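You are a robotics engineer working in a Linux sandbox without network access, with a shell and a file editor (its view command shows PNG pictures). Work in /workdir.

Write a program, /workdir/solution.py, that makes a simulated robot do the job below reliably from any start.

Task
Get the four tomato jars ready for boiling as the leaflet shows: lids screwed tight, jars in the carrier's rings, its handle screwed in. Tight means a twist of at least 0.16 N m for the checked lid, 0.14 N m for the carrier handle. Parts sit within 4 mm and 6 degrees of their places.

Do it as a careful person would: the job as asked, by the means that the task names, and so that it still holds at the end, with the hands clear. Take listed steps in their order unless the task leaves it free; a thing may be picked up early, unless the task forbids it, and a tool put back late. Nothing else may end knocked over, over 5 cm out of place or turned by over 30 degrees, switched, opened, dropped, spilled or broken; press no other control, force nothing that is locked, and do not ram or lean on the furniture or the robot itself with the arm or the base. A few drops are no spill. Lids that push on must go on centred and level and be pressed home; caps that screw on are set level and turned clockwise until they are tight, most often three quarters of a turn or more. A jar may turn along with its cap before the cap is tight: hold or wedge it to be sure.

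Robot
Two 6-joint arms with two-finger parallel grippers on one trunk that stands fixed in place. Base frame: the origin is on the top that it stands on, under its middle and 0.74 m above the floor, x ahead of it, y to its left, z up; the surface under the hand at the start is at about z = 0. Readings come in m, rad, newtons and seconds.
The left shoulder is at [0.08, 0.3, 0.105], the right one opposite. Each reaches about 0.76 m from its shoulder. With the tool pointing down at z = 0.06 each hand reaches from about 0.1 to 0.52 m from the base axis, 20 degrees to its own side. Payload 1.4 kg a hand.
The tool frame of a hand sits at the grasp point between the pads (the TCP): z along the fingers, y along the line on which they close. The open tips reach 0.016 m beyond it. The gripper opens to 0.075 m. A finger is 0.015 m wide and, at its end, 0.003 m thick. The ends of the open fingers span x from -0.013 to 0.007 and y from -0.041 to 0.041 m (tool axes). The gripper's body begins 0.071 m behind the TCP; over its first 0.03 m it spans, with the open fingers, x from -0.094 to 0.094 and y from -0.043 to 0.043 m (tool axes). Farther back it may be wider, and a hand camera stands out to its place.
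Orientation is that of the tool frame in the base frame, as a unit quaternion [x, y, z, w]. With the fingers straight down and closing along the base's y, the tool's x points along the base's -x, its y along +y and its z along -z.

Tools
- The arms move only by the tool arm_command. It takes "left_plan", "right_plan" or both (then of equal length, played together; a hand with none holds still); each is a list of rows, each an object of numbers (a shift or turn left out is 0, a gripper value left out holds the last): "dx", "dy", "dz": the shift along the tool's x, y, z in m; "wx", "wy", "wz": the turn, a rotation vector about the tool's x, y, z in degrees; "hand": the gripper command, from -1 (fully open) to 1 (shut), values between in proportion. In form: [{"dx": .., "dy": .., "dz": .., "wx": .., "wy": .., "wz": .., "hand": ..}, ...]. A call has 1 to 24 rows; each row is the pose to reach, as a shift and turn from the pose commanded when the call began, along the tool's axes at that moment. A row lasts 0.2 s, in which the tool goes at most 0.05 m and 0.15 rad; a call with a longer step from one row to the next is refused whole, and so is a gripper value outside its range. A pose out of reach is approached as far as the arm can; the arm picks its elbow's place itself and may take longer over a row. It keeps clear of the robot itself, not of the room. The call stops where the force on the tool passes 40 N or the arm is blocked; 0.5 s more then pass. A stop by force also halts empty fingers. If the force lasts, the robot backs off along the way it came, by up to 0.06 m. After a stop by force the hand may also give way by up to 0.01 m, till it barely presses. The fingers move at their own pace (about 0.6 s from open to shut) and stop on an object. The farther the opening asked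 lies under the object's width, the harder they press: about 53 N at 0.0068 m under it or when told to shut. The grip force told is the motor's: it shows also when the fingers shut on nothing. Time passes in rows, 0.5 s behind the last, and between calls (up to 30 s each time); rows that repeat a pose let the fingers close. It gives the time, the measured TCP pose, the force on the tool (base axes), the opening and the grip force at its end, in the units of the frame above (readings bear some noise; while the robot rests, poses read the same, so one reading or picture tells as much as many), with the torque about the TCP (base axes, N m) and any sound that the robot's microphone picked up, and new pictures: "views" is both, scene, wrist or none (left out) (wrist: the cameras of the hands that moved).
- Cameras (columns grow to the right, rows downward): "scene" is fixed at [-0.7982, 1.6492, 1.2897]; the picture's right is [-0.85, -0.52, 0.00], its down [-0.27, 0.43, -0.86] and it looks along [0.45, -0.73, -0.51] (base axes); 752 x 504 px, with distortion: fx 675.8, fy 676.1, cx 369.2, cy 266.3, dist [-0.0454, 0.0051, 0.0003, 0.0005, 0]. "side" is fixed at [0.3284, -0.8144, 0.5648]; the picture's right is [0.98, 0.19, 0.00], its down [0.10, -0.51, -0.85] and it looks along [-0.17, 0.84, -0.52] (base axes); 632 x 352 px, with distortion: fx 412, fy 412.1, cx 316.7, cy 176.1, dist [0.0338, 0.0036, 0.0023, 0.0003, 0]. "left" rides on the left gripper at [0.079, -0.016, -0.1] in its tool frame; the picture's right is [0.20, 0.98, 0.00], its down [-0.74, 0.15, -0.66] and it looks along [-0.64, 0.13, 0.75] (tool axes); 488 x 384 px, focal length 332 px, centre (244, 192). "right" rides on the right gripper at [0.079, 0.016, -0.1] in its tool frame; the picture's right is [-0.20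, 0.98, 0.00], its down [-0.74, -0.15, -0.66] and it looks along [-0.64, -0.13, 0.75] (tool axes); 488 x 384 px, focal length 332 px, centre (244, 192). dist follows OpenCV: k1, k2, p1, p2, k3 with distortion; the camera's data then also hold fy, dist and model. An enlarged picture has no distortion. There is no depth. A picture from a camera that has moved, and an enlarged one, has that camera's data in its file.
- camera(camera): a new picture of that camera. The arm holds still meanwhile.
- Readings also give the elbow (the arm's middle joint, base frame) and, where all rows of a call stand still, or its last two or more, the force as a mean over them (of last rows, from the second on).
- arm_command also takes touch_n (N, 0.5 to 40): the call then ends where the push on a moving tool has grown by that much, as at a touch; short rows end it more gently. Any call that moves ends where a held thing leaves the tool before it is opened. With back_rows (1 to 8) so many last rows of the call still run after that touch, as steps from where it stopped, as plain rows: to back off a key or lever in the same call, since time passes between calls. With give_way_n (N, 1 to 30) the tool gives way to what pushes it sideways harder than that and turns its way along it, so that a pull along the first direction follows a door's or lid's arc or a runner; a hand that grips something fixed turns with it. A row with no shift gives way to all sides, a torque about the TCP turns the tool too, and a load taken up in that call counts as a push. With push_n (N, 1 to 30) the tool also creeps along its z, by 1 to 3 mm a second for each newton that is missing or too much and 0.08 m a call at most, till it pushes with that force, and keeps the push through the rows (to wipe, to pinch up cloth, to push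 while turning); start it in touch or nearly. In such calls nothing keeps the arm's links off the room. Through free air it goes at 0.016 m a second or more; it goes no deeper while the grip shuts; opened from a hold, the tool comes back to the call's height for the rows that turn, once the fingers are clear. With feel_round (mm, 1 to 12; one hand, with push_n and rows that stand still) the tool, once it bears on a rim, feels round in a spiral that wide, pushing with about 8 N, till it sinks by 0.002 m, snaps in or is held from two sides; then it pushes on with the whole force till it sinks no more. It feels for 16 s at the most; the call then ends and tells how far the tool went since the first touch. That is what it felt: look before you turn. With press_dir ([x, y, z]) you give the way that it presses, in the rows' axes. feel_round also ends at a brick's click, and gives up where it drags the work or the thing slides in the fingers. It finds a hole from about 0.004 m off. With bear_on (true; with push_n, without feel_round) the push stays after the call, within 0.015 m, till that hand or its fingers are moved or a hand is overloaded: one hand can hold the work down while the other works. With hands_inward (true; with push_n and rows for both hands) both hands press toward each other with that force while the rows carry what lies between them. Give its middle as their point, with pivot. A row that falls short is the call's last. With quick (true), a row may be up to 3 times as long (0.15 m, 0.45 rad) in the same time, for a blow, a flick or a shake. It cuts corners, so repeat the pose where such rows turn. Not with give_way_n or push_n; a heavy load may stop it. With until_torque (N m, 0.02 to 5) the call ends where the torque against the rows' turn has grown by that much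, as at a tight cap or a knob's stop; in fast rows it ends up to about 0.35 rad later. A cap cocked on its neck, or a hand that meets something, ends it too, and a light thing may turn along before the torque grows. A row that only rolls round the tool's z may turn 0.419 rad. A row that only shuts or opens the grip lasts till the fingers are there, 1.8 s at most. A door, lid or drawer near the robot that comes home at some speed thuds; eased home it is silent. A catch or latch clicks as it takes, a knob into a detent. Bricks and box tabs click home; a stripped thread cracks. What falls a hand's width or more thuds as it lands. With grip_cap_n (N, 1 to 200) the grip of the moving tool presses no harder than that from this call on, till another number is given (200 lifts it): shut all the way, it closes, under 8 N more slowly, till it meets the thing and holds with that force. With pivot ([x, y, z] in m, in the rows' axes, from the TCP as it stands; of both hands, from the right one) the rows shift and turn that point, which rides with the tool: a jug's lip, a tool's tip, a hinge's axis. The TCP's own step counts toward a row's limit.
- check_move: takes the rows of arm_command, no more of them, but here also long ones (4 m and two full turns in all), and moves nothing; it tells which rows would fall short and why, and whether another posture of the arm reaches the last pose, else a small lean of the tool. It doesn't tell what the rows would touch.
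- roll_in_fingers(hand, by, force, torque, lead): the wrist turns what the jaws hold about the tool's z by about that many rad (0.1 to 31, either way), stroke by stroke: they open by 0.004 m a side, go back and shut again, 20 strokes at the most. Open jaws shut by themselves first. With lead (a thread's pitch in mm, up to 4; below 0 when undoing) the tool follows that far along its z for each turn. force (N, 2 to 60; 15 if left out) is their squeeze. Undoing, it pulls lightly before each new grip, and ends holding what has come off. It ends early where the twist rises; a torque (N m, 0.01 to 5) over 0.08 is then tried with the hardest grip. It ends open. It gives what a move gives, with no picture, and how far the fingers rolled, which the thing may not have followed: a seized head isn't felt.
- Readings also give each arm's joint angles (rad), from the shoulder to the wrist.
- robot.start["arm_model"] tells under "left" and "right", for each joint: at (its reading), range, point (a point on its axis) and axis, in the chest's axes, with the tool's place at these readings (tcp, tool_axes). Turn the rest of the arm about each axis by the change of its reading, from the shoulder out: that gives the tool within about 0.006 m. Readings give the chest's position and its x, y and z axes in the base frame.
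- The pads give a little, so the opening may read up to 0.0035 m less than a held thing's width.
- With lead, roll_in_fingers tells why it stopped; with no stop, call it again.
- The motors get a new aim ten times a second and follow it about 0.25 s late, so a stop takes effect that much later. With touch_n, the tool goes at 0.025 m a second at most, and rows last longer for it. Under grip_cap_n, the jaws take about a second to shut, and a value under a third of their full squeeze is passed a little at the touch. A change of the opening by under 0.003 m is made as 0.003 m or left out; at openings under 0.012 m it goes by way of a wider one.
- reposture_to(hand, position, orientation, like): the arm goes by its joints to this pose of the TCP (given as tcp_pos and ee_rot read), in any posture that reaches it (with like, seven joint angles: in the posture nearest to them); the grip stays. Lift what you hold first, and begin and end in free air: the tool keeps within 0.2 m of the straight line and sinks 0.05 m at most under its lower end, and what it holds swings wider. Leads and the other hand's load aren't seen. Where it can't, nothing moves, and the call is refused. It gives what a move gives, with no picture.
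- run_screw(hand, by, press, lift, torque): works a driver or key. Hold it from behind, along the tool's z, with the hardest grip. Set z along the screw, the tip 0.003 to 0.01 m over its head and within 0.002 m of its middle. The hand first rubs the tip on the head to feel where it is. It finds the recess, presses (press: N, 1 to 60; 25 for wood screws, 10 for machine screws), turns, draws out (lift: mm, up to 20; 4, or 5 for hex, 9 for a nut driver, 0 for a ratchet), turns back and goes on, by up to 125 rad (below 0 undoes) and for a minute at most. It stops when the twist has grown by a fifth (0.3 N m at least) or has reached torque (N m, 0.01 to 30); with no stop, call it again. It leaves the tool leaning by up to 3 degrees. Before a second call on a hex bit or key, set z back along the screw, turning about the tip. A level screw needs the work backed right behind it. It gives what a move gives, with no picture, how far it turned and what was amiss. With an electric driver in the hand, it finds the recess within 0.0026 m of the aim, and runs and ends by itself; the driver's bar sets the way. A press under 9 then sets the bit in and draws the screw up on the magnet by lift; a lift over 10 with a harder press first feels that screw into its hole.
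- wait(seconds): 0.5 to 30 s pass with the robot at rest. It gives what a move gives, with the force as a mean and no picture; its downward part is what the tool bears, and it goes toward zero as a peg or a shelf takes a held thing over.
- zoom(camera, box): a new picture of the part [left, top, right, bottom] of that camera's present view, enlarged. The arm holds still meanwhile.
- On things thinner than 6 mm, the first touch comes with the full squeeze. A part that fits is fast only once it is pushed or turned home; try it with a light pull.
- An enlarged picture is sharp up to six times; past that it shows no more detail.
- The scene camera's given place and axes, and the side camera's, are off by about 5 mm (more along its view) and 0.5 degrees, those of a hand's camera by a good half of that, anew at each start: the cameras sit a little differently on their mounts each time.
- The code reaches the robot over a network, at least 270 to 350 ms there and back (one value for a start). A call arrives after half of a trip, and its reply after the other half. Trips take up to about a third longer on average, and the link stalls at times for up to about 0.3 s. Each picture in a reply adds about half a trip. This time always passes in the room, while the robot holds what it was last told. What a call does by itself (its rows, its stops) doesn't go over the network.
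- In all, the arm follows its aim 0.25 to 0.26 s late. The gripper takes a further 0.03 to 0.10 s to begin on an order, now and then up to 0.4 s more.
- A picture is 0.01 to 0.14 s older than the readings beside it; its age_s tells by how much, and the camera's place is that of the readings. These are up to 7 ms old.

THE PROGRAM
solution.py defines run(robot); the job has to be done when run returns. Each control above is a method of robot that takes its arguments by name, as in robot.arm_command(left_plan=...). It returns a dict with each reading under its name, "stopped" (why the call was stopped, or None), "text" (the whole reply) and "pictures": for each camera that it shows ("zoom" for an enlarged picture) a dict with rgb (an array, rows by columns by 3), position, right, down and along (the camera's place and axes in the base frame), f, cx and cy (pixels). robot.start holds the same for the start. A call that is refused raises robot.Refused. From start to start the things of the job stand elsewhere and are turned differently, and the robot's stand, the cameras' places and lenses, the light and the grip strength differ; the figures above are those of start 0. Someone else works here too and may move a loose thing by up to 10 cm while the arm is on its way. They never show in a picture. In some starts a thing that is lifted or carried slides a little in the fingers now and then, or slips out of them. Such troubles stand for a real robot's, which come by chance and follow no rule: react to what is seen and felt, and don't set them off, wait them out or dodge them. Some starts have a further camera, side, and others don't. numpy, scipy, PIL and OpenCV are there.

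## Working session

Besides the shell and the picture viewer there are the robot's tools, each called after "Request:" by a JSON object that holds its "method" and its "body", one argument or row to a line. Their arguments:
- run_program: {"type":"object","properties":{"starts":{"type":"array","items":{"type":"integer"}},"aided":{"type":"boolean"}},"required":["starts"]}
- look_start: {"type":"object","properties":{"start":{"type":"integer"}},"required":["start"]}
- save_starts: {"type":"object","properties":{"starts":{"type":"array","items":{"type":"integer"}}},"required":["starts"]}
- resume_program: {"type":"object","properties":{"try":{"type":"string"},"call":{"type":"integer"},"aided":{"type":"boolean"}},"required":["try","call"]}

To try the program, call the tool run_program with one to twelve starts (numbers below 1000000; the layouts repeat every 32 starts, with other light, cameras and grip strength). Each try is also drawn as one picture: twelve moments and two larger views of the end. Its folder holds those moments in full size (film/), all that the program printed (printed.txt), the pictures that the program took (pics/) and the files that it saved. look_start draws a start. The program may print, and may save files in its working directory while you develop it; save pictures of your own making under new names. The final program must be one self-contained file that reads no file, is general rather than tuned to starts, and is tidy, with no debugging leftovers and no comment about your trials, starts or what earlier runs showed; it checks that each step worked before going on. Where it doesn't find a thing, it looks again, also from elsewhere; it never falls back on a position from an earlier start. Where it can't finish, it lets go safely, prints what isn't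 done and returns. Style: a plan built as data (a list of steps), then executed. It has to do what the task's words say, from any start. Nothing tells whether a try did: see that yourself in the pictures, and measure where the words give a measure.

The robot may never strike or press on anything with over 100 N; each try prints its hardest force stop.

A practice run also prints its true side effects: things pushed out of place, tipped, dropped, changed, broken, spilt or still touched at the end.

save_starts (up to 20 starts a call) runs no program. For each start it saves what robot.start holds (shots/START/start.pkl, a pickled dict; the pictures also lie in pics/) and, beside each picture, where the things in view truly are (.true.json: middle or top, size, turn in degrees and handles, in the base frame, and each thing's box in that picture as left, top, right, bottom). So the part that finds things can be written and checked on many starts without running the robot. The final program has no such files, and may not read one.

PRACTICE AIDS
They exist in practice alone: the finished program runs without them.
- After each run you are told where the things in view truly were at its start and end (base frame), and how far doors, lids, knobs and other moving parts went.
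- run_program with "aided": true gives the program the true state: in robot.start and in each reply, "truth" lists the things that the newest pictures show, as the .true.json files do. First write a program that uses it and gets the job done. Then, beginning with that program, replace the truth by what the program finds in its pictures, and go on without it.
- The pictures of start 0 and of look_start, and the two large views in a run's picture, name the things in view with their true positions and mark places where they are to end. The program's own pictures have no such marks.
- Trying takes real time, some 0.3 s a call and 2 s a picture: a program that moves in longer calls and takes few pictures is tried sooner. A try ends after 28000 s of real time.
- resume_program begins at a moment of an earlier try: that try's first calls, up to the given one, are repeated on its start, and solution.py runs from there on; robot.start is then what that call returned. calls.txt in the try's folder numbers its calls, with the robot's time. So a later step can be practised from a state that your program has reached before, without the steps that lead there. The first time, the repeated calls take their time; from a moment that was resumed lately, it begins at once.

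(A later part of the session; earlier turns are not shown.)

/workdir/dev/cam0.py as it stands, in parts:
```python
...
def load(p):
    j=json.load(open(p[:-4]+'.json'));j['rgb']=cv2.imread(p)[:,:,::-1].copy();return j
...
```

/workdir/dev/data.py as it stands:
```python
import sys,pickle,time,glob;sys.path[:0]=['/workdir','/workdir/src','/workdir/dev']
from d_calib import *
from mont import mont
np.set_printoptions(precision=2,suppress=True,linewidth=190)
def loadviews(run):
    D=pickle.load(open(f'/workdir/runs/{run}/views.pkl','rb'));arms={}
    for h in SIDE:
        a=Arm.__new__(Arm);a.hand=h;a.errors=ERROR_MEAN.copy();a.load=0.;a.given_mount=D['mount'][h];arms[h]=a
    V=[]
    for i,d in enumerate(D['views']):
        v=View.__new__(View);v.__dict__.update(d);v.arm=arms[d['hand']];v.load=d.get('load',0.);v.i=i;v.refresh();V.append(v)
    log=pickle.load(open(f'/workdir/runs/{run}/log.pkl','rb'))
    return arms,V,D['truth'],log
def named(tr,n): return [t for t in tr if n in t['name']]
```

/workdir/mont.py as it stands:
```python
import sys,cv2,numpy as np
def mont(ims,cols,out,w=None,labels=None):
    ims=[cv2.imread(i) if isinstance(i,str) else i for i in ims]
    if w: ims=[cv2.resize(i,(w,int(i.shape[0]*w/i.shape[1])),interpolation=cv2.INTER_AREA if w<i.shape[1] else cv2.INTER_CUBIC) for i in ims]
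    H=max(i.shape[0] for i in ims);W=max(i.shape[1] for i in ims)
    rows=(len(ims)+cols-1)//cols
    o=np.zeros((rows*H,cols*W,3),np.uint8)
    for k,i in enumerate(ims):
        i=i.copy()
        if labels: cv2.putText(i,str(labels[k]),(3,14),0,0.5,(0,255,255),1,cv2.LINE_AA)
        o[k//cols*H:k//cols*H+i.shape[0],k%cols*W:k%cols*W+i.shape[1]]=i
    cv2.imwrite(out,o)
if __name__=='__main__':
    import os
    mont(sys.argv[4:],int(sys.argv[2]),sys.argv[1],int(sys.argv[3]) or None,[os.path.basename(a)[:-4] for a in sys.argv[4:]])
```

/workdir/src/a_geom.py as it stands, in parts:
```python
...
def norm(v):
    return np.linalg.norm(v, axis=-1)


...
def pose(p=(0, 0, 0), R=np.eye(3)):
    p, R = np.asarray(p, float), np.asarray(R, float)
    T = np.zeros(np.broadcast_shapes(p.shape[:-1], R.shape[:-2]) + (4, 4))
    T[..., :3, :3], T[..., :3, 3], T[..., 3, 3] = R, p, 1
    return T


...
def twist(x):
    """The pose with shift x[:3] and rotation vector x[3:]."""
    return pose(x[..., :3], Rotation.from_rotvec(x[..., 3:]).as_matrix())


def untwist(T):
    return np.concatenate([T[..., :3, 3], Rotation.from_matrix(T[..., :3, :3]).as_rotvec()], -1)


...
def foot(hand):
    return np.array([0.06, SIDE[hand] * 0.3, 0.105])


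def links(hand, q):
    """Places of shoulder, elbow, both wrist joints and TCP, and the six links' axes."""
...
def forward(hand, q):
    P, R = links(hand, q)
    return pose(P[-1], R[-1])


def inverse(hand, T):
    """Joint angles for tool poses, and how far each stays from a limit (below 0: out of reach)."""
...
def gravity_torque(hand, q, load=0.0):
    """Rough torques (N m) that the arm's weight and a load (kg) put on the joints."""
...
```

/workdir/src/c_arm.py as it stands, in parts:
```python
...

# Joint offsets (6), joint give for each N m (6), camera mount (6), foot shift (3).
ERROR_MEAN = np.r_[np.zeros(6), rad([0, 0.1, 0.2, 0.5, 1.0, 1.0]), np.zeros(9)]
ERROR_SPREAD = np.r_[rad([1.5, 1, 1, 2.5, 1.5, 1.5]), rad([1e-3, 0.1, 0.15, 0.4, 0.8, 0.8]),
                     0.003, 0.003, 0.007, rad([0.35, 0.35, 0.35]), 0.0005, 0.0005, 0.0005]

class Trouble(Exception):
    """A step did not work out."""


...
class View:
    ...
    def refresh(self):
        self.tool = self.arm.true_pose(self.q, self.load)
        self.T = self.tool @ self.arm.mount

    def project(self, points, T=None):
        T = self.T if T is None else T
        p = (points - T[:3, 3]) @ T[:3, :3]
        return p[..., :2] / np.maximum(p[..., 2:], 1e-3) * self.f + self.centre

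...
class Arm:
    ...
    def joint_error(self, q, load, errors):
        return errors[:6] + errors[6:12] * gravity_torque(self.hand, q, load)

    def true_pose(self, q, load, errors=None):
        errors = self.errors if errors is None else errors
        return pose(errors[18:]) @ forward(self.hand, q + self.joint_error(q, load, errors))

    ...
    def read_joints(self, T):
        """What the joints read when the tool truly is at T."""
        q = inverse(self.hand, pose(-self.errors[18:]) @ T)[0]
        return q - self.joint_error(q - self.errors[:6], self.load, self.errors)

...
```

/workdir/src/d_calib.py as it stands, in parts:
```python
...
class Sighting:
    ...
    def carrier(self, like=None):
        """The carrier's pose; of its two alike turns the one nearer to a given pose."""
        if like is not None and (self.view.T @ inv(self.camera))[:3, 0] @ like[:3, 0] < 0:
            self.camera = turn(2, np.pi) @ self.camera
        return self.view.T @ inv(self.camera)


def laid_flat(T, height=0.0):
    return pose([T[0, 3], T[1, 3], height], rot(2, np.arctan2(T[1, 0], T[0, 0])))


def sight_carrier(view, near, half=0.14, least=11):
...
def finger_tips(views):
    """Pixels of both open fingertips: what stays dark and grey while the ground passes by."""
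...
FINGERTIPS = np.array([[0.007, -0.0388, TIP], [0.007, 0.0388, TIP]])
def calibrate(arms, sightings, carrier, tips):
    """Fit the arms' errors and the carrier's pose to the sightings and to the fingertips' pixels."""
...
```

```bash
cd /workdir/dev; cat > t12.py <<'E'
from data import *
runs=['007_start2','007_start7','007_start29','007_start3']
D=[]
for run in runs:
    arms,V,tr,log=loadviews(run);c=named(tr,'jar carrier')[0];C0=pose([*c['centre'][:2],0],rot(2,rad(c['yaw'])))
    S,tips=pickle.load(open(f'{run}.sight','rb'))
    for s in S: s.carrier(C0)
    for h,a in arms.items():
        G=[s for s in S if s.view.arm.hand==h];q=np.array([s.view.q for s in G]);sc=np.array([s.camera for s in G]);W=np.array([s.weight for s in G])
        D.append((run,h,a,q,sc,W,C0,gravity_torque(h,q)))
P=dict(off=np.full(6,.035),give=rad(np.array([0,.2,.3,.6,1,1])),mount=np.r_[.003,.003,.006,.006,.006,.006],car=np.r_[.0004,.0004,.002,.005],
 hand=np.r_[.008,.008,.008,.05,.05,.05],foot=np.r_[.01,.01,.01,.02,.02,.02],gain=np.full(6,.02),lash=np.r_[0,.01,.01,.01,.01,.01],ecc=np.full(12,.01),len=np.full(4,.005))
def fit(d,names,show=False):
    run,h,a,q,sc,W,C0,tau=d;sp=np.concatenate([P[n] for n in names]);cut=np.cumsum([len(P[n]) for n in names])[:-1]
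    def parts(x):
        p={n:np.zeros(len(P[n])) for n in P};p.update(zip(names,np.split(x*sp,cut)));return p
    def off(x):
        p=parts(x);e=p['off']+p['give']*tau+p['gain']*(q-[0,0,1.5,1,1.57,0])+p['lash']*np.tanh(tau/.02)+p['ecc'][:6]*np.sin(q)+p['ecc'][6:]*np.cos(q)
        Pp,R=links(h,q+e);L=p['len'];T=pose(Pp[4]+R[1][...,2]*L[0]+R[2][...,2]*L[1]+R[3][...,2]*L[2]+R[2][...,0]*L[3],R[5])
        cam=pose(foot(h))@twist(p['foot'])@pose(-foot(h))@T@twist(p['hand'])@a.given_mount@twist(p['mount'])
        return untwist(inv(C0@pose(p['car'][:3],rot(2,p['car'][3]))@sc)@cam)
    f=least_squares(lambda x:np.r_[np.einsum('nij,nj->ni',W,off(x)).ravel(),x],np.zeros(len(sp)),method='lm')
    if show:
        p=parts(f.x);print(run[4:],h,'%.0f'%f.cost,*[f"{n} {(np.r_[p[n][:3]*1e3,np.degrees(p[n][3:])] if n in('mount','hand','foot','car') else p[n]*1e3 if n=='len' else np.degrees(p[n])).round(1)}" for n in names])
    return f.cost+.5*np.linalg.slogdet(f.jac.T@f.jac)[1]
if __name__=='__main__':
    base=['off','give','mount','car']
    for ex in ([],['hand'],['foot'],['gain'],['lash'],['ecc'],['len'],['hand','lash'],['hand','foot'],['hand','ecc']):
        r=np.array([fit(d,base+ex) for d in D]);print(ex,r.round(0),r.sum().round(0))
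    for d in D: fit(d,base+['hand'],True)
E
python3 t12.py
```

```text
[] [105.  71. 105. 819. 298. 119. 360.  82.] 1960.0
['hand'] [111.  77. 110. 811. 303. 124. 364.  88.] 1988.0
['foot'] [ 96.  73.  72. 235.  88.  76.  87.  70.] 798.0
['gain'] [114.  82. 110. 728. 253. 128. 296.  88.] 1799.0
['lash'] [104.  74. 107. 772. 255. 116. 342.  84.] 1854.0
['ecc'] [111.  82. 110. 644. 254. 116. 284.  88.] 1688.0
['len'] [104.  74. 100. 717. 250. 122. 251.  83.] 1702.0
['hand', 'lash'] [110.  80. 112. 765. 259. 122. 346.  91.] 1883.0
['hand', 'foot'] [101.  79.  78. 237.  94.  82.  94.  76.] 842.0
['hand', 'ecc'] [116.  88. 115. 633. 258. 122. 287.  94.] 1713.0
start2 left 58 off [ 1.8 -1.  -0.3 -2.6  1.8 -1.2] give [ 0.   0.1  0.2  0.2  0.6 -0. ] mount [ 0.1 -0.2 -1.3  0.  -0.   0. ] car [ 0.2  0.7  4.  -1.2] hand [ 2.8  0.4 -0.7  0.1  0.   2.5]
start2 right 24 off [ 0.2 -0.5 -0.6  0.7  1.8  1. ] give [0.  0.  0.1 0.5 0.7 0.3] mount [ 0.1  0.3 -0.9 -0.  -0.   0. ] car [ 0.  -0.1  5.2 -0.2] hand [-0.6  0.9 -2.5  0.3  0.1  1.9]
start7 left 57 off [-0.4  1.1 -1.1  1.2  0.5 -1.2] give [ 0.  -0.   0.2  0.3  0.3 -0.2] mount [ 0.1 -0.3  2.4  0.  -0.   0. ] car [ 0.6 -0.7  1.9  0. ] hand [-1.   0.5  4.6 -0.1 -0.1  2.4]
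start7 right 766 off [-3.6  5.   4.4 12.8 -1.3 -1.1] give [ 0.  -0.3 -3.2  1.3  1.4  0.7] mount [-0.6 -1.8  5.6  0.1 -0.  -0. ] car [ 5.   3.4  9.3 -1.5] hand [ 4.4 -3.7 16.   0.2  1.  -2. ]
start29 left 251 off [-0.5  1.3 -3.3  3.1  2.2 -1.3] give [ 0.  -0.1  0.4  0.3 -0.2 -1.3] mount [-0.1 -0.5  1.6  0.  -0.   0. ] car [-2.6 -2.3  6.5  0.6] hand [ 0.7 -1.1  4.4  0.1  0.2  2.8]
start29 right 71 off [-0.8 -0.1 -1.5  0.9 -0.1  0.2] give [ 0.   0.1  0.4  0.4  0.2 -0.4] mount [ 0.7 -0.3  0.9  0.   0.   0. ] car [-0.3  0.1  5.5 -0.2] hand [-0.4  5.   2.7 -0.   0.   0. ]
start3 left 312 off [-1.7  1.7 -3.2  3.8 -0.5 -0.6] give [ 0.  -0.2  0.5  0.6  0.2 -0.8] mount [-0.2 -0.9  2.7  0.  -0.   0. ] car [-2.2 -4.1  3.8  1. ] hand [ 1.5 -2.   7.9  0.1  0.2  1.4]
start3 right 35 off [-0.6  0.1 -0.5  1.4  0.2  0.6] give [0.  0.  0.1 0.5 1.  0.4] mount [-0.1 -0.   0.9  0.  -0.   0. ] car [ 0.2 -0.2  4.8 -0.2] hand [-0.7 -0.6  1.4 -0.   0.4  1.4]
```

```bash
cd /workdir/dev; cat > t13.py <<'E'
from t12 import *
base=['off','give','mount','car']
for d in D: fit(d,base+['foot'],True)
P['foot']=np.r_[.03,.03,.03,.05,.05,.05];P['mount']=np.r_[.003,.003,.006,.006,.006,.006]
print()
for d in D: fit(d,base+['foot'],True)
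for ex in (['foot'],['foot','gain'],['foot','lash'],['foot','ecc'],['foot','len']):
    r=np.array([fit(d,base+ex) for d in D]);print(ex,r.round(0),r.sum().round(0))
E
python3 t13.py; cd ..; cat runs/007_start7/printed.txt; grep -n "stop" runs/007_start7/calls.txt | head; python3 - <<'E'
import pickle
for r in ['007_start7','007_start29','007_start3']:
    L=pickle.load(open(f'/workdir/runs/{r}/log.pkl','rb'))
    print(r,[(e['n'],e.get('chest position')) for e in L if e.get('chest position')][::12])
    print([(t['name'],t['centre'],t['yaw']) for t in L[0]['truth'] if 'carrier' in t['name']])
E
```

```text
start2 left 39 off [ 0.4 -0.5 -0.7 -2.4  1.8 -3.8] give [0.  0.1 0.3 0.3 1.3 0.1] mount [-0.8 -3.1 -2.5  0.1 -0.1  0.1] car [-0.   0.   0.2 -0. ] foot [-7.8 -5.4 -3.9 -0.3 -0.3 -0.1]
start2 right 17 off [ 0.2 -0.7 -0.9  1.   1.8  2.6] give [0.  0.  0.2 0.4 0.7 0.2] mount [ 0.5  2.9 -3.3 -0.  -0.3 -0.1] car [ 0.  -0.   0.3 -0. ] foot [ 0.9  1.  -7.1  0.2  0.1  0.1]
start7 left 17 off [ 0.1  0.4 -0.3  1.8  0.3 -2.8] give [0.  0.  0.1 0.2 0.6 0.3] mount [-0.6 -1.5  3.7 -0.2 -0.1  0.1] car [ 0.  -0.   0.3  0. ] foot [ 7.3 -2.2 -7.6 -0.1 -0.9 -0. ]
start7 right 187 off [-1.7 -0.1  3.9  9.1 -1.7 -3.1] give [ 0.   0.1 -0.8  1.1  0.5  1.1] mount [ 1.9  0.4 -6.1  0.1 -0.5 -0.7] car [ 0.   0.   0.6 -0. ] foot [ 31.2   4.  -14.    0.2  -0.1  -0.5]
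start29 left 32 off [ 0.3  0.4 -0.8  2.4  1.9 -3.4] give [0.  0.1 0.2 0.6 1.5 0.2] mount [-2.2  0.2  0.4  0.1 -0.3 -0. ] car [-0.  -0.   0.3  0. ] foot [10.9 -4.6 -6.9 -0.1 -1.5 -0.1]
start29 right 20 off [-0.1  0.2 -0.3  0.9 -0.5  1. ] give [0.  0.  0.1 0.5 1.  0.3] mount [ 4.5 -2.   2.4  0.1  0.2  0. ] car [-0.  -0.   0.3 -0. ] foot [ 5.  -1.9 -6.5  0.1 -1.1 -0. ]
start3 left 31 off [-0.2  0.4 -0.7  3.6 -0.8 -1.2] give [ 0.   0.1  0.3  0.5  0.8 -0.3] mount [-2.3 -2.6  1.3 -0.  -0.1  0. ] car [-0.  -0.   0.3  0. ] foot [16.6 -0.2 -8.3  0.3 -1.3  0.1]
start3 right 15 off [-0.  -0.3 -0.3  1.8  0.1  2.5] give [0.  0.  0.1 0.3 0.7 0.5] mount [-2.   1.8  0.9  0.3 -0.   0.1] car [-0.  -0.   0.3 -0. ] foot [ 5.9 -0.9 -7.8 -0.3 -0.5 -0. ]

start2 left 39 off [ 0.2 -0.5 -0.7 -2.4  1.8 -3.8] give [0.  0.1 0.3 0.3 1.3 0.1] mount [-0.8 -3.1 -2.5  0.1 -0.1  0.1] car [-0.  0.  0. -0.] foot [-8.  -5.6 -4.1 -0.3 -0.3 -0.3]
start2 right 17 off [ 0.1 -0.7 -0.9  1.   1.8  2.6] give [0.  0.  0.2 0.4 0.7 0.2] mount [ 0.5  2.9 -3.3 -0.  -0.3 -0.1] car [ 0. -0.  0. -0.] foot [ 0.9  1.1 -7.5  0.2  0.1  0.1]
start7 left 16 off [ 0.1  0.4 -0.3  1.8  0.3 -2.8] give [0.  0.  0.1 0.2 0.6 0.3] mount [-0.6 -1.4  3.7 -0.2 -0.1  0.1] car [ 0. -0.  0.  0.] foot [ 7.7 -2.1 -8.  -0.1 -1.  -0.1]
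start7 right 182 off [-0.7 -0.2  3.9  9.1 -1.7 -3.1] give [ 0.   0.1 -0.8  1.1  0.6  1.1] mount [ 1.9  0.4 -6.4  0.1 -0.5 -0.7] car [0.  0.  0.1 0. ] foot [ 31.6   3.9 -15.    0.2  -0.2  -1.5]
start29 left 31 off [ 0.1  0.4 -0.8  2.4  1.9 -3.4] give [0.  0.1 0.2 0.5 1.6 0.2] mount [-2.2  0.2  0.4  0.1 -0.3 -0. ] car [-0. -0.  0.  0.] foot [11.  -4.6 -7.2 -0.1 -1.5 -0.3]
start29 right 19 off [-0.   0.2 -0.3  0.9 -0.5  1. ] give [0.  0.  0.1 0.5 1.  0.4] mount [ 4.5 -2.   2.4  0.1  0.2  0. ] car [-0. -0.  0. -0.] foot [ 5.3 -2.  -6.8  0.1 -1.1 -0.1]
start3 left 29 off [-0.1  0.5 -0.8  3.6 -0.8 -1.1] give [ 0.   0.1  0.3  0.5  0.8 -0.3] mount [-2.3 -2.6  1.3 -0.1 -0.1  0. ] car [-0. -0.  0.  0.] foot [16.8  0.  -8.8  0.2 -1.3  0.1]
start3 right 15 off [-0.  -0.3 -0.4  1.8  0.   2.5] give [0.  0.  0.1 0.3 0.7 0.5] mount [-2.   1.8  0.8  0.3 -0.   0.1] car [-0. -0.  0. -0.] foot [ 6.3 -1.1 -8.2 -0.3 -0.5 -0. ]
['foot'] [101.  78.  77. 235.  92.  81.  90.  75.] 829.0
['foot', 'gain'] [105.  90.  86. 191.  97.  90.  97.  84.] 840.0
['foot', 'lash'] [ 98.  82.  77. 216.  86.  78.  86.  78.] 802.0
['foot', 'ecc'] [106.  90.  86. 193.  94.  83.  93.  83.] 828.0
['foot', 'len'] [102.  83.  81. 219.  93.  85.  92.  78.] 833.0
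007_start7 [(0, [0.0, -0.0, 0.1051]), (19, [0.0, -0.0, 0.1051]), (42, [0.0, -0.0, 0.1051]), (65, [0.0, -0.0, 0.1051]), (89, [0.0, -0.0, 0.1051]), (113, [0.0, -0.0, 0.1051])]
[('jar carrier', [0.322, -0.145, 0.016], 171.0), ('carrier handle', [0.383, -0.396, 0.02], -47.0)]
007_start29 [(0, [0.0001, -0.0002, 0.1051]), (19, [0.0001, -0.0002, 0.1051]), (43, [0.0001, -0.0002, 0.1051]), (65, [0.0001, -0.0002, 0.1051]), (88, [0.0001, -0.0002, 0.1051]), (112, [0.0001, -0.0002, 0.1051])]
[('jar carrier', [0.24, 0.095, 0.016], -87.0), ('carrier handle', [0.435, -0.219, 0.019], -35.0)]
007_start3 [(0, [-0.0, -0.0001, 0.105]), (19, [-0.0, -0.0001, 0.105]), (43, [-0.0, -0.0001, 0.105]), (65, [-0.0, -0.0001, 0.105]), (88, [-0.0, -0.0001, 0.105]), (112, [-0.0, -0.0001, 0.105])]
[('jar carrier', [0.335, 0.127, 0.016], -90.0), ('carrier handle', [0.396, -0.022, 0.02], 178.0)]
```

```bash
cd /workdir/dev; sed -i 's/^ERROR_MEAN = .*/ERROR_MEAN = np.r_[np.zeros(6), rad([0, 0.05, 0.15, 0.45, 0.9, 0.3]), np.zeros(6), 0, 0, -0.006, np.zeros(3)]/' ../src/c_arm.py
python3 - <<'E'
import re
s=open('/workdir/src/c_arm.py').read()
a=s.index('ERROR_SPREAD =');b=s.index('class Trouble')
s=s[:a]+'''ERROR_SPREAD = np.r_[rad([0.7, 0.7, 0.7, 3, 2, 2.5]), rad([1e-3, 0.05, 0.1, 0.2, 0.5, 0.5]),
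                     0.003, 0.003, 0.004, rad([0.3, 0.3, 0.3]), 0.014, 0.006, 0.004, rad([0.4, 0.8, 0.4])]


'''+s[b:]
s=s.replace('foot shift (3)','foot (6)')
s=s.replace("return pose(errors[18:]) @ forward(self.hand, q + self.joint_error(q, load, errors))","return self.footing(errors) @ forward(self.hand, q + self.joint_error(q, load, errors))")
s=s.replace("pose(-self.errors[18:]) @ T","inv(self.footing(self.errors)) @ T")
s=s.replace("    def true_pose(","    def footing(self, errors):\n        return pose(foot(self.hand)) @ twist(errors[18:]) @ pose(-foot(self.hand))\n\n    def true_pose(")
open('/workdir/src/c_arm.py','w').write(s)
E
cat > t14.py <<'E'
from data import *
for run in sys.argv[1:]:
    arms,V,tr,log=loadviews(run);c=named(tr,'jar carrier')[0];C0=pose([*c['centre'][:2],0],rot(2,rad(c['yaw'])))
    tips={}
    for h in SIDE:
        sv=[v for v in V if v.hand==h and v.tag=='survey'];tips[h]=(sv[0],finger_tips(sv))
    S={}
    for it in range(2):
        for v in V:
            v.refresh()
            if v.tag in('calib','survey') and v.i not in S:
                s=sight_carrier(v,C0[:3,3])
                if s: S[v.i]=s
        L=list(S.values());C=calibrate(list(arms.values()),L,laid_flat(L[0].carrier(C0)),{})
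        print(run,len(S),'C err',untwist(inv(C0)@C)[[0,1,5]]*[1e3,1e3,57])
    for h,a in arms.items():
        e=a.errors;print(' ',h,np.degrees(e[:6]).round(1),np.degrees(e[7:12]),(e[12:15]*1e3).round(1),np.degrees(e[15:18]).round(1),(e[18:21]*1e3).round(1),np.degrees(e[21:]).round(1),'tip',(tips[h][0].project(FINGERTIPS,a.mount)-tips[h][1]).ravel().round(1))
        E=np.array([untwist(inv(C)@s.carrier(C))*[1e3,1e3,1e3,57,57,57] for s in L if s.view.hand==h]);print('     n',len(E),'rms',np.sqrt((E**2).mean(0)),'max',np.abs(E).max(0))
    pickle.dump((L,tips),open(f'/workdir/dev/{run}.sight','wb'))
E
python3 t14.py 007_start2 007_start7 007_start29 007_start3
```

```text
007_start2 20 C err [-2.6   3.85  0.04]
007_start2 22 C err [-2.48  3.58  0.03]
  left [ 0.3 -0.5 -0.3 -2.6  1.8 -3.9] [0.08 0.18 0.39 1.11 0.32] [-1.  -3.2 -2.4] [ 0.1 -0.1  0.1] [-4.7 -3.2 -3.3] [-0.3 -0.3 -0.1] tip [ 2.8 -1.7  0.4 -2.8]
     n 12 rms [0.86 0.56 1.34 0.17 0.15 0.09] max [2.62 0.85 4.18 0.32 0.45 0.17]
  right [ 0.2 -0.6 -0.7  0.9  1.8  2.7] [0.05 0.14 0.5  0.84 0.37] [ 0.4  2.8 -3.1] [-0.  -0.2 -0.2] [ 4.7  3.2 -6.9] [0.2 0.1 0.1] tip [-0.8 -3.3 -2.  -2.3]
     n 10 rms [0.58 0.47 0.3  0.12 0.15 0.09] max [1.16 0.96 0.61 0.24 0.38 0.16]
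007_start7 17 C err [19.24 -1.06  0.64]
007_start7 24 C err [17.06 -0.87  0.55]
  left [-0.3  0.4 -0.3  1.7  0.3 -2.9] [0.04 0.1  0.32 0.76 0.37] [-0.7 -1.5  3.8] [-0.2 -0.1  0. ] [-13.2  -1.   -8. ] [-0.1 -1.   0.1] tip [ 3.9 -3.   0.2 -4.1]
     n 10 rms [0.79 0.49 0.51 0.08 0.14 0.1 ] max [1.93 0.83 1.19 0.15 0.31 0.16]
  right [-0.6 -0.7 -0.5  9.5 -2.2 -2.4] [0.13 0.14 0.59 0.84 0.41] [-1.8  1.  -3. ] [ 0.1 -0.2 -0.2] [ 13.3   1.  -13.9] [ 0.   0.6 -0.2] tip [ 1.3 -3.7 -5.4 -1.9]
     n 14 rms [10.02  5.68  3.47  0.71  4.22  0.62] max [19.36 17.3   8.61  1.54 15.7   1.82]
007_start29 22 C err [-4.6  -8.41  0.3 ]
007_start29 22 C err [-4.6  -8.41  0.3 ]
  left [ 0.1  0.4 -0.5  2.3  2.  -3.5] [0.08 0.19 0.56 1.34 0.33] [-2.4  0.4  0.2] [ 0.1 -0.2 -0.1] [ 1.3 -1.3 -6.8] [-0.  -1.4 -0. ] tip [ 2.9 -1.5  1.2 -1.1]
     n 12 rms [0.7  0.5  0.61 0.22 0.21 0.12] max [1.74 0.77 1.1  0.41 0.37 0.23]
  right [ 0.1  0.2 -0.3  0.9 -0.5  1. ] [0.05 0.14 0.46 1.03 0.37] [ 4.6 -2.   2.4] [0.1 0.2 0. ] [-1.3  1.3 -6.7] [ 0.1 -1.   0. ] tip [-0.9 -3.5 -2.9 -3. ]
     n 10 rms [0.59 0.69 0.4  0.1  0.12 0.08] max [0.99 1.12 0.63 0.24 0.17 0.14]
007_start3 23 C err [ -0.68 -11.55   0.02]
007_start3 23 C err [ -0.68 -11.55   0.02]
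  left [-0.1  0.4 -0.2  3.5 -0.8 -1.2] [0.06 0.2  0.41 0.85 0.24] [-2.4 -2.7  1.3] [-0.1 -0.1 -0. ] [ 5.3  0.5 -8.6] [ 0.2 -1.3  0. ] tip [ 3.3 -3.8  0.6 -3.8]
     n 13 rms [0.63 0.42 0.83 0.18 0.16 0.09] max [0.96 0.93 2.1  0.38 0.29 0.17]
  right [ 0.  -0.2 -0.4  1.8  0.1  2.5] [0.05 0.08 0.37 0.9  0.42] [-2.1  1.6  1.2] [ 0.4 -0.   0.1] [-5.3 -0.5 -7.9] [-0.2 -0.5 -0. ] tip [ 0.6 -2.2 -2.3 -2.2]
     n 10 rms [0.4  0.52 0.41 0.07 0.06 0.11] max [0.83 0.74 0.74 0.17 0.15 0.2 ]
```

```bash
cd /workdir/dev; cat > t15.py <<'E'
from t12 import *
P['foot']=np.r_[.03,.03,.03,.05,.05,.05];P['off']=np.full(6,.08)
base=['off','give','mount','car']
d=D[3];run,h,a,q,sc,W,C0,tau=d
S,tips=pickle.load(open(f'{run}.sight','rb'));G=[s for s in S if s.view.arm.hand==h]
for s,qq,t in zip(G,q,tau):
    E=untwist(inv(forward(h,qq))@C0@s.camera@inv(a.given_mount))
    B=C0@s.camera@inv(a.given_mount);q2=inverse(h,B)[0]
    print(s.view.i,s.holes.sum(),qq,'tool err',(E*[1e3,1e3,1e3,57,57,57]).round(1),'base',((B-forward(h,qq))[:3,3]*1e3).round(0),'dq',np.degrees(q2-qq).round(1))
print()
d=D[6];run,h,a,q,sc,W,C0,tau=d
S,tips=pickle.load(open(f'{run}.sight','rb'));G=[s for s in S if s.view.arm.hand==h]
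for s,qq,t in zip(G,q,tau):
    s.carrier(C0);E=untwist(inv(forward(h,qq))@C0@s.camera@inv(a.given_mount))
    B=C0@s.camera@inv(a.given_mount);q2=inverse(h,B)[0]
    print(s.view.i,s.holes.sum(),qq,'tool err',(E*[1e3,1e3,1e3,57,57,57]).round(1),'base',((B-forward(h,qq))[:3,3]*1e3).round(0),'dq',np.degrees(q2-qq).round(1))
E
sed -i 's/    for s in S: s.carrier(C0)/    for s in S: s.carrier(C0)/' t12.py; python3 t15.py
```

```text
27 21 [-0.8  -0.52  1.53  1.43  1.05  1.8 ] tool err [  1.  -32.2  22.7   8.9  -1.1   3.7] base [  3.  23. -32.] dq [7.9 0.1 4.2 2.4 3.2 6.1]
28 24 [-0.2  -0.52  1.54  1.42  1.06  1.81] tool err [ -9.  -16.7  30.6   8.9  -0.8   3.3] base [  7.  10. -34.] dq [3.3 3.4 3.4 1.9 0.4 1.4]
29 11 [ 0.4  -0.52  1.54  1.42  1.05  1.81] tool err [   1.8 -107.3   14.1   -2.4   -2.9   -7.7] base [-85.  -3. -67.] dq [ 50.5 -21.9  22.9  -8.5  40.4  28.5]
35 21 [0.03 0.   1.91 1.26 1.13 2.  ] tool err [-3.8  4.5  7.2  8.8 -1.8  3.3] base [ 2. -2. -9.] dq [-1.3  8.7 -6.3  8.  -1.8 -2.4]
39 25 [ 0.16  0.28  1.55  1.37  1.14 -0.17] tool err [ 7.7 -5.9 -4.2 -3.1  8.   3.2] base [-5. -9.  1.] dq [-2.   7.  -6.5  9.9 -1.3 -3. ]
40 25 [ 1.1   0.39  1.57  1.46  2.1  -0.74] tool err [31.3 -8.8 24.5 -8.   4.8 -6.1] base [ 24. -33.  -2.] dq [-6.8  3.4 -1.5  5.   0.3 -8.2]
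42 20 [ 0.24 -0.4   1.99  1.23  1.31 -1.95] tool err [ 9.7 14.1 21.3 -7.7 -5.5  1.8] base [  1.  -8. -26.] dq [-4.1  8.1 -2.2  5.  -2.8 -5.1]
30 26 [ 0.45 -0.73  1.78  1.42  1.24  1.95] tool err [-19.1 -24.   10.1   8.6  -0.7   3. ] base [-11. -11. -28.] dq [-8.6  1.7  2.5  8.  -6.6 -8.3]
31 20 [-0.15 -0.73  1.78  1.46  1.24  1.93] tool err [-16.3  -8.7  30.6   8.1  -3.5   2.9] base [  8.  -3. -35.] dq [-0.3  4.3  3.4  1.7  0.3 -0.4]
36 15 [ 0.92 -0.18  1.8   1.34  1.93  2.  ] tool err [-28.5 -21.   25.1  10.2  -1.3  -4.5] base [  3. -37. -22.] dq [-8.1  3.   0.8  4.  -3.1 -9.7]
37 12 [ 0.6  -0.86  2.6   0.7   1.74  1.83] tool err [-16.5 -35.   20.5  10.6  -0.1  -2.3] base [ -8. -18. -39.] dq [-8.1  6.2  1.3  2.3 -6.6 -7.7]
38 22 [-0.65 -0.18  2.38  1.25  0.59  0.39] tool err [ 4.6 13.   9.   0.1  5.3  6.3] base [11. 11.  6.] dq [ 3.9  4.5 -1.3  0.1 -3.5  5.4]
41 15 [ 0.97 -0.99  2.75  0.64  1.95 -1.83] tool err [-8.5 37.7 17.5 -8.  -5.  -3.7] base [ -4. -19. -38.] dq [-8.6  2.   2.4  3.1 -7.6 -7.8]
43 28 [ 1.16 -0.62  1.94  1.45  2.09 -1.91] tool err [-13.7  30.8  19.3  -7.7  -5.9  -5.5] base [ -3. -26. -29.] dq [-7.3 -0.3  3.   4.3 -4.5 -8.5]

2 28 [-0.19 -0.52  1.53  1.43  1.05  1.81] tool err [-5.3  5.3 17.1 -2.9 -0.3 -0.8] base [  7.  -4. -17.] dq [ 1.9  0.8  3.  -1.3  0.8  0.9]
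3 19 [ 0.4  -0.52  1.53  1.43  1.05  1.8 ] tool err [-11.6   5.4  16.   -3.2  -1.   -0.4] base [  6.  -2. -20.] dq [-0.1  1.2  2.7 -0.   0.3 -1.6]
4 24 [ 0.45 -0.73  1.78  1.45  1.25  1.95] tool err [-10.6   5.7  14.8  -2.7  -1.2   0.4] base [  4.   1. -19.] dq [-1.9  0.7  3.  -0.  -0.9 -3.1]
5 21 [-0.15 -0.72  1.77  1.46  1.25  1.94] tool err [-2.7  6.8 16.5 -2.8 -0.7  0.3] base [  4.  -5. -17.] dq [ 2.9  0.6  3.1 -1.4  1.3  1.2]
9 23 [0.36 0.11 1.67 1.32 1.43 2.  ] tool err [-6.2 -2.7 11.4 -3.1 -1.4  0.5] base [  2.   5. -12.] dq [-1.   3.3 -1.3  1.6  0.1 -1.9]
10 18 [ 0.83 -0.81  2.38  0.9   1.85  1.97] tool err [-10.3  10.8  20.4  -3.6  -1.5   2.7] base [  8.   7. -23.] dq [-4.8  2.9  2.  -1.9 -2.6 -5.7]
11 27 [-0.25 -0.86  2.57  0.89  0.83  1.74] tool err [-5.8  0.5 16.7 -2.5  0.  -1.3] base [  8.  -5. -15.] dq [ 3.   4.1  1.7 -4.8  1.   2.6]
12 21 [-0.25 -0.04  1.97  1.29  0.78  0.1 ] tool err [-3.1 -4.2  7.8  0.5  2.2 -1.3] base [ 5. -7. -3.] dq [ 1.6  2.6 -0.9 -0.3 -0.9  1.4]
13 20 [ 1.15  0.32  1.69  1.3   2.23 -0.13] tool err [ 7.8  3.9 16.5  0.4  3.6  3.4] base [ 9. 14. -9.] dq [-2.3  1.6  1.4 -0.2  0.6 -3.5]
14 18 [ 0.61 -0.65  2.47  0.71  1.54 -1.86] tool err [  4.7 -16.6  18.3   3.7  -1.5   1.3] base [  4.   8. -24.] dq [-3.6  3.5  1.8 -1.1 -2.2 -4.5]
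15 25 [ 1.53 -0.49  2.46  1.06  2.48 -1.91] tool err [ -4.6 -12.8  21.4   3.   -0.8   5.2] base [ 16.  13. -15.] dq [ -6.5  -2.1   4.2  -5.4  -0.4 -11.7]
16 18 [ 0.39  0.2   1.56  1.41  1.3  -1.94] tool err [ 7.2 -6.   9.2  3.2 -1.2  0.1] base [ -1.   7. -11.] dq [-1.1  2.5 -0.5  1.9  0.1 -2.3]
17 28 [ 0.93 -0.45  1.79  1.44  1.93 -1.94] tool err [  0.6 -12.2  19.    3.7  -1.5   2.8] base [  6.  10. -19.] dq [-4.1  0.3  3.2 -0.7 -1.2 -5.5]
```

```bash
cd /workdir/dev; cat > t16.py <<'E'
from data import *
runs=['007_start2','007_start7','007_start29','007_start3']
D=[]
for run in runs:
    arms,V,tr,log=loadviews(run);c=named(tr,'jar carrier')[0];C0=pose([*c['centre'][:2],0],rot(2,rad(c['yaw'])))
    S,tips=pickle.load(open(f'{run}.sight','rb'));S=[s for s in S if s.holes.sum()>11]
    for s in S: s.carrier(C0)
    D.append((arms,S,tips,C0,log))
n=24
GS=np.r_[.02,.0001,rad(np.array([.2,.3,.5,1,1])),.003,.003,.003,.003,.01,.01,.01,.02]
SP=ERROR_SPREAD.copy();SP[3]=rad(5);SP[18:]=[.02,.01,.004,.01,.015,.01]
def mis(x,rep=False):
    g=x[:15]*GS;out=[x[:15]];k=15
    FT=np.array([[0.007+g[7],-0.0388-g[8],TIP+g[9]],[0.007+g[7],0.0388+g[8],TIP+g[9]]])
    for arms,S,tips,C0,log in D:
        C=C0@twist(np.r_[x[k]*.0004,x[k+1]*.0004,g[1],0,0,x[k+2]*.006]);out.append(x[k:k+3]);k+=3
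        for h,a in arms.items():
            z=x[k:k+n];k+=n;out.append(z)
            e=np.r_[np.zeros(7),g[2:7],np.zeros(6),g[11],0,g[13],0,g[14],0]+SP*z
            m=a.given_mount@twist(e[12:18]);G=[s for s in S if s.view.arm.hand==h]
            v,px=tips[h];tp=(v.project(FT+[0,g[10]*SIDE[h],0],m)-px).ravel();out.append(tp/1.)
            cams=a.true_pose(np.array([s.view.q for s in G]),0.,e)@m
            sc=np.array([s.camera for s in G]);sc[:,:3,3]*=1+g[0]
            off=untwist(inv(C@sc)@cams);w=np.einsum('nij,nj->ni',np.array([s.weight for s in G]),off)
            out.append((w/(1+(norm(w)[:,None]/5)**2)**.25).ravel())
            if rep:
                print(h,np.degrees(e[:6]).round(1),np.degrees(e[7:12]),(e[12:15]*1e3).round(1),np.degrees(e[15:18]).round(1),(e[18:21]*1e3).round(1),np.degrees(e[21:]).round(1),tp.round(1),'\n   chi',norm(w).round(0))
                q0=np.delete(log[0][h+'_joint angles'],2)
                for q in (q0,inverse(h,pose([.3,.3*SIDE[h],.06],rot(1,np.pi)))[0],inverse(h,pose([.3,.15*SIDE[h],.06],rot(1,np.pi)))[0]):
                    print('   ',((a.true_pose(q,0.,e)-forward(h,q))[:3,3]*1e3).round(1),end='')
                print()
    return np.concatenate(out)
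f=least_squares(mis,np.zeros(15+4*51),method='lm',max_nfev=6000);g=f.x[:15]*GS;print('cost',f.cost,'scale',g[0],'give',np.degrees(g[2:7]),'tips',g[7:11]*1e3,'foot',g[11]*1e3,g[13]*1e3,np.degrees(g[14]));mis(f.x,1)
E
time python3 t16.py
```

```text
cost 665.3153094101125 scale 0.00044982588642906654 give [0.07 0.13 0.44 0.98 1.1 ] tips [-1.    0.61 -0.77 -0.48] foot 5.691074434076276 -7.471605273561698 -0.588832042615132
left [ 0.3 -0.5 -0.1 -2.6  1.8 -4. ] [0.08 0.16 0.39 1.11 1.11] [-1.1 -3.1 -2.7] [ 0.1 -0.  -0. ] [-7.9 -5.6 -3.5] [-0.3 -0.3 -0.2] [-0.1  0.5  0.  -0.1] 
   chi [2. 1. 6. 2. 1. 1. 2. 2. 2. 1. 1. 1.]
    [ 1.2 -0.1 -5.4]    [ 1.   0.4 -4.9]    [ 1.2 -4.2 -4.9]
right [ 0.1 -0.6 -0.6  0.9  1.8  2.6] [0.05 0.14 0.5  0.9  1.15] [ 0.6  2.8 -3.5] [-0.  -0.3 -0.1] [ 1.1  1.1 -7.3] [0.3 0.  0.1] [-0.5 -0.4  0.6  0.1] 
   chi [2. 1. 1. 1. 2. 2. 2. 2. 2. 1.]
    [-2.4 -1.  -4.9]    [-1.7 -1.  -4.7]    [ 0.4 -1.9 -4.7]
left [ 0.   0.5 -0.3  1.7  0.3 -2.9] [0.04 0.1  0.36 0.9  1.16] [-0.7 -1.7  4. ] [-0.2 -0.  -0. ] [ 6.7 -2.4 -7.8] [-0.2 -1.  -0. ] [ 0.3  0.2 -0.1 -0.5] 
   chi [2. 1. 2. 2. 2. 1. 2. 2. 1. 2.]
    [-0.7  0.3 -5. ]    [-0.4  0.2 -5. ]    [ 0.7  3.9 -5.3]
right [-0.7 -0.5 -0.2  9.3 -2.2 -2.3] [0.09 0.09 0.59 0.96 1.16] [-1.9  0.9 -1.7] [ 0.1 -0.2 -0.2] [ 28.6  -1.4 -12. ] [ 0.1  0.6 -0.4] [ 0.9 -0.5 -1.1  0.7] 
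   chi [11.  9. 16.  5. 16. 14. 18. 33. 14.  7.  8. 33. 28.]
    [-10.9  -3.2  -9. ]    [-11.   -0.8  -4.1]    [ -6.8 -19.9  -4.1]
left [ 0.2  0.3 -0.2  2.1  2.  -3.4] [0.09 0.18 0.54 1.26 1.12] [-2.1  1.  -0.4] [ 0.1 -0.3 -0. ] [11.1 -5.  -6.7] [-0.  -1.4 -0.2] [-0.2  0.1  0.4  0.6] 
   chi [2. 1. 3. 2. 2. 2. 2. 2. 1. 2. 2. 3.]
    [ 0.3  1.1 -3.3]    [ 0.5  1.7 -3.1]    [ 3.4  6.7 -4.7]
right [-0.   0.2 -0.3  0.9 -0.5  1. ] [0.05 0.14 0.46 1.12 1.16] [ 4.6 -2.   2.2] [0.1 0.2 0.1] [ 5.7 -2.  -6.8] [ 0.1 -1.1 -0. ] [-0.5 -0.3  0.3 -0.2] 
   chi [1. 2. 1. 2. 1. 3. 2. 1. 1. 2.]
    [ 0.8 -0.4 -3.8]    [ 1.2 -0.1 -4.1]    [ 1.4 -2.8 -4.3]
left [-0.1  0.4 -0.3  3.6 -0.8 -1.1] [0.06 0.2  0.42 0.95 1.02] [-2.3 -2.9  1.4] [-0.1 -0.1  0. ] [16.9  0.1 -8.6] [ 0.1 -1.3  0.1] [-0.1 -0.5  0.4 -0.3] 
   chi [2. 2. 4. 2. 2. 2. 2. 2. 1. 2. 3. 2. 2.]
    [-0.1 -0.4 -4.2]    [ 0.1 -0.6 -4.2]    [ 1.4  8.  -5.4]
right [-0.  -0.3 -0.4  1.8  0.1  2.4] [0.06 0.08 0.36 0.9  1.19] [-1.8  1.8  0.8] [ 0.3 -0.1  0.1] [ 6.  -0.6 -8.2] [-0.1 -0.5 -0. ] [0.7 0.5 0.2 0. ] 
   chi [1. 2. 2. 2. 1. 2. 2. 1. 0. 1.]
    [-1.3  0.8 -4.1]    [-0.5  0.7 -4.2]    [ 0.5 -2.6 -5. ]
real	0m13.377s
user	0m12.754s
sys	0m0.155s
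```

```bash
cd /workdir/dev; cat > t17.py <<'E'
from t12 import *
for k,mt in ((3,[-.002,.001,-.002]),(6,[-.0023,-.0029,.0014])):
    run,h,a,q,sc,W,C0,tau=D[k]
    B=C0@sc@inv(a.given_mount@pose(mt));F=forward(h,q)
    def rr(x): return untwist(inv(forward(h,q+x[:6]+rad(np.array([0,.07,.13,.44,1,0]))*tau))@B)[:,3:]
    f=least_squares(lambda x:np.r_[rr(x).ravel()/.003,x/[.01,.01,.01,.2,.2,.2]],np.zeros(6),loss='cauchy',f_scale=3);print(np.degrees(f.x))
    G=forward(h,q+f.x+rad(np.array([0,.07,.13,.44,1,0]))*tau)
    for i in np.argsort(q[:,0]): print(q[i],'p',F[i,:3,3].round(2),'rot res',np.degrees(rr(f.x)[i]).round(1),'induced',((G-F)[i,:3,3]*1e3).round(0),'rest',((B-G)[i,:3,3]*1e3).round(0))
E
python3 t17.py
```

```text
[-0.34  0.02  0.02  9.09 -2.34 -1.34]
[-0.8  -0.52  1.53  1.43  1.05  1.8 ] p [ 0.29 -0.36  0.37] rot res [ 0.4 -1.2 -0.2] induced [-17.  22. -19.] rest [ 22.  -1. -14.]
[-0.65 -0.18  2.38  1.25  0.59  0.39] p [ 0.25 -0.26  0.14] rot res [ 0.2 -0.  -0.6] induced [-14.  13.  17.] rest [ 28.  -1. -12.]
[-0.2  -0.52  1.54  1.42  1.06  1.81] p [ 0.28 -0.22  0.37] rot res [ 0.3 -0.8 -0.5] induced [-26.   9. -19.] rest [ 36.   0. -16.]
[-0.15 -0.73  1.78  1.46  1.24  1.93] p [ 0.24 -0.23  0.31] rot res [-1.2 -2.2  0.8] induced [-30.  10. -20.] rest [ 40. -13. -16.]
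[0.03 0.   1.91 1.26 1.13 2.  ] p [ 0.34 -0.18  0.14] rot res [-0.  -0.1  0. ] induced [-35.   3.   2.] rest [ 38.  -5. -13.]
[ 0.16  0.28  1.55  1.37  1.14 -0.17] p [ 0.34 -0.19  0.13] rot res [ 0.6 -0.3 -0. ] induced [-35.  -2.  10.] rest [ 30.  -4. -10.]
[ 0.24 -0.4   1.99  1.23  1.31 -1.95] p [ 0.31 -0.23  0.18] rot res [0.2 0.  0.1] induced [-39.  -4. -15.] rest [ 38.  -4. -13.]
[ 0.4  -0.52  1.54  1.42  1.05  1.81] p [ 0.2  -0.11  0.37] rot res [-11.1  -3.4 -11.5] induced [-27.  -7. -19.] rest [-56.   5. -48.]
[ 0.45 -0.73  1.78  1.42  1.24  1.95] p [ 0.18 -0.14  0.32] rot res [-0.6  0.8  0.7] induced [-29.  -9. -22.] rest [21. -2. -8.]
[ 0.6  -0.86  2.6   0.7   1.74  1.83] p [ 0.25 -0.15  0.12] rot res [0.5 0.3 0.3] induced [-32. -15. -29.] rest [ 27.  -3. -11.]
[ 0.92 -0.18  1.8   1.34  1.93  2.  ] p [ 0.25 -0.09  0.17] rot res [ 0.5  0.3 -0.2] induced [-30. -29. -11.] rest [ 36.  -8. -13.]
[ 0.97 -0.99  2.75  0.64  1.95 -1.83] p [ 0.26 -0.19  0.11] rot res [ 0.5 -0.4  0.8] induced [-19. -18. -30.] rest [ 15.  -2. -11.]
[ 1.1   0.39  1.57  1.46  2.1  -0.74] p [ 0.28 -0.1   0.13] rot res [-0.   0.2 -0.3] induced [-17. -26.   9.] rest [ 40.  -8. -13.]
[ 1.16 -0.62  1.94  1.45  2.09 -1.91] p [ 0.24 -0.19  0.26] rot res [-0.3 -0.6  0.1] induced [-16. -25. -19.] rest [ 13.  -3. -12.]
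[-0.55  0.01  0.01  3.01 -0.23 -1.82]
[-0.25 -0.04  1.97  1.29  0.78  0.1 ] p [0.29 0.23 0.15] rot res [ 0.7 -0.  -0. ] induced [-11.   0.  -0.] rest [15. -4. -3.]
[-0.25 -0.86  2.57  0.89  0.83  1.74] p [0.25 0.2  0.16] rot res [-0.1  0.7 -0.2] induced [-9. -1. -9.] rest [14. -3. -5.]
[-0.19 -0.52  1.53  1.43  1.05  1.81] p [0.28 0.22 0.37] rot res [ 0.   0.7 -0.4] induced [ -8.  -0. -11.] rest [11. -3. -6.]
[-0.15 -0.72  1.77  1.46  1.25  1.94] p [0.24 0.23 0.31] rot res [0.3 0.7 0.1] induced [-10.  -1. -11.] rest [11. -4. -5.]
[0.36 0.11 1.67 1.32 1.43 2.  ] p [0.35 0.13 0.14] rot res [ 0.4 -0.  -0.3] induced [-13.   7.  -5.] rest [13. -1. -4.]
[ 0.39  0.2   1.56  1.41  1.3  -1.94] p [0.36 0.17 0.13] rot res [-0.1  0.3 -0.1] induced [-12.   7.  -4.] rest [13. -2. -4.]
[ 0.4  -0.52  1.53  1.43  1.05  1.8 ] p [0.2  0.11 0.37] rot res [-0.2 -0.1  0. ] induced [ -7.   5. -11.] rest [10. -3. -8.]
[ 0.45 -0.73  1.78  1.45  1.25  1.95] p [0.17 0.14 0.31] rot res [0.4 0.2 0.2] induced [ -9.   5. -11.] rest [ 9. -2. -7.]
[ 0.61 -0.65  2.47  0.71  1.54 -1.86] p [0.3  0.18 0.12] rot res [-0.1 -0.4  0.1] induced [-10.   8. -12.] rest [13. -2. -8.]
[ 0.83 -0.81  2.38  0.9   1.85  1.97] p [0.23 0.13 0.16] rot res [ 0.  -0.1  0.2] induced [ -8.  10. -14.] rest [13. -1. -8.]
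[ 0.93 -0.45  1.79  1.44  1.93 -1.94] p [0.27 0.18 0.26] rot res [0.4 0.2 0.1] induced [-6.  9. -8.] rest [11. -1. -8.]
[ 1.15  0.32  1.69  1.3   2.23 -0.13] p [0.27 0.09 0.11] rot res [-0.7  0.4 -0.3] induced [-3. 12.  1.] rest [13. -0. -6.]
[ 1.53 -0.49  2.46  1.06  2.48 -1.91] p [0.22 0.13 0.16] rot res [0.7 0.6 0.8] induced [ 0.  9. -6.] rest [13.  1. -8.]
```

```bash
cd /workdir/dev; ls ../runs/007_start7/film; cat > t18.py <<'E'
from data import *
L=pickle.load(open('/workdir/runs/007_start7/log.pkl','rb'))
for e in L[66:100]:
    if 'right_force' in e and 'right_plan' in e['args']:
        T=pose(e['right_tcp_pos'],Rotation.from_quat(e['right_ee_rot']).as_matrix());q=np.delete(e['right_joint angles'],2)
        print(e['n'],e['time_s'],e['right_force'],e['right_torque'],((forward('right',q)-T)[:3,3]*1e3).round(1),q,e['stopped'])
arms,V,tr,log=loadviews('007_start7');print([(v.i,v.n) for v in V if v.hand=='right'])
E
python3 t18.py; python3 ../mont.py ../v/a.png 2 900 ../runs/007_start7/pics/000_scene.png ../runs/007_start7/pics/000_side.png
```

```text
00_0s.png
01_14s.png
02_31s.png
03_48s.png
04_61s.png
05_79s.png
06_91s.png
07_112s.png
08_130s.png
09_148s.png
10_178s.png
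11_196s.png
67 114.4 [0.6, -1.9, 2.0] [0.14, -0.18, 0.07] [-0.  -0.1  0.2] [ 0.45 -0.73  1.77  1.42  1.24  1.95] None
69 117.0 [-0.4, -2.5, -3.0] [0.07, -0.01, 0.09] [-0.  -0.1 -0. ] [-0.15 -0.73  1.77  1.46  1.23  1.93] None
71 119.6 [0.8, 1.0, -2.3] [-0.08, -0.04, -0.01] [-0.1  0.1  0. ] [-0.73 -0.73  1.77  1.44  1.25  1.96] None
73 122.2 [-1.5, -1.1, -0.9] [-0.01, 0.02, 0.07] [-0.   0.2 -0.1] [-1.34 -0.73  1.77  1.45  1.25  1.95] None
75 124.8 [0.5, -0.4, 1.5] [-0.1, 0.04, 0.0] [-0.  -0.2  0.3] [-1.91 -0.72  1.77  1.43  1.24  1.94] None
77 129.7 [-4.9, 0.3, -1.5] [-0.06, -0.03, -0.02] [-0.1  0.1  0. ] [0.04 0.01 1.9  1.26 1.14 2.  ] None
79 133.1 [2.3, 2.4, 2.4] [0.02, 0.08, -0.04] [-0.1 -0.4  0.3] [ 0.93 -0.17  1.8   1.35  1.94  2.  ] None
81 135.7 [0.2, 1.9, 2.2] [-0.09, 0.04, -0.01] [-0.3  0.4  0.4] [ 0.61 -0.86  2.59  0.7   1.75  1.83] None
83 139.3 [-1.8, 0.7, 0.5] [-0.14, -0.02, 0.06] [-0.1  0.  -0. ] [-0.65 -0.18  2.38  1.25  0.59  0.39] None
85 143.4 [-4.8, 0.9, -1.1] [0.07, -0.21, -0.09] [-0.1  0.1 -0.2] [ 0.16  0.28  1.54  1.38  1.14 -0.17] None
87 148.0 [2.3, 4.9, -0.1] [0.1, -0.02, -0.05] [ 0.  -0.4 -0.3] [ 1.1   0.39  1.57  1.47  2.1  -0.74] None
89 151.2 [0.3, -0.8, 2.1] [-0.12, 0.01, -0.07] [-0.2 -0.2  0.1] [ 0.97 -0.99  2.75  0.65  1.96 -1.83] None
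91 154.0 [-2.0, -0.7, -2.2] [-0.07, -0.06, 0.05] [-0.   0.2 -0.3] [ 0.24 -0.4   1.99  1.23  1.31 -1.96] None
93 157.2 [0.7, -1.4, -2.7] [0.2, 0.07, -0.11] [-0.   0.  -0.3] [ 1.16 -0.62  1.94  1.45  2.09 -1.92] None
95 161.5 [-0.6, 0.5, 1.7] [0.06, -0.13, 0.04] [ 0.  -0.1 -0.2] [ 0.52 -0.12  2.15  1.45  1.55 -1.08] None
97 166.3 [-1.2, 1.4, -0.9] [0.08, -0.33, 0.02] [-0. -0.  0.] [0.1  0.06 2.05 1.42 1.62 0.53] None
99 169.7 [2.6, -3.0, 0.9] [-0.28, -0.06, -0.04] [ 0.1 -0.1  0.2] [-1.2  -0.21  2.09  1.4   1.9   0.31] None
[(26, 60), (27, 62), (28, 64), (29, 66), (30, 68), (31, 70), (32, 72), (33, 74), (34, 76), (35, 78), (36, 80), (37, 82), (38, 84), (39, 86), (40, 88), (41, 90), (42, 92), (43, 94), (44, 96), (45, 98), (46, 100), (47, 102), (48, 104), (49, 106), (50, 108), (51, 110), (52, 112), (53, 114)]
```

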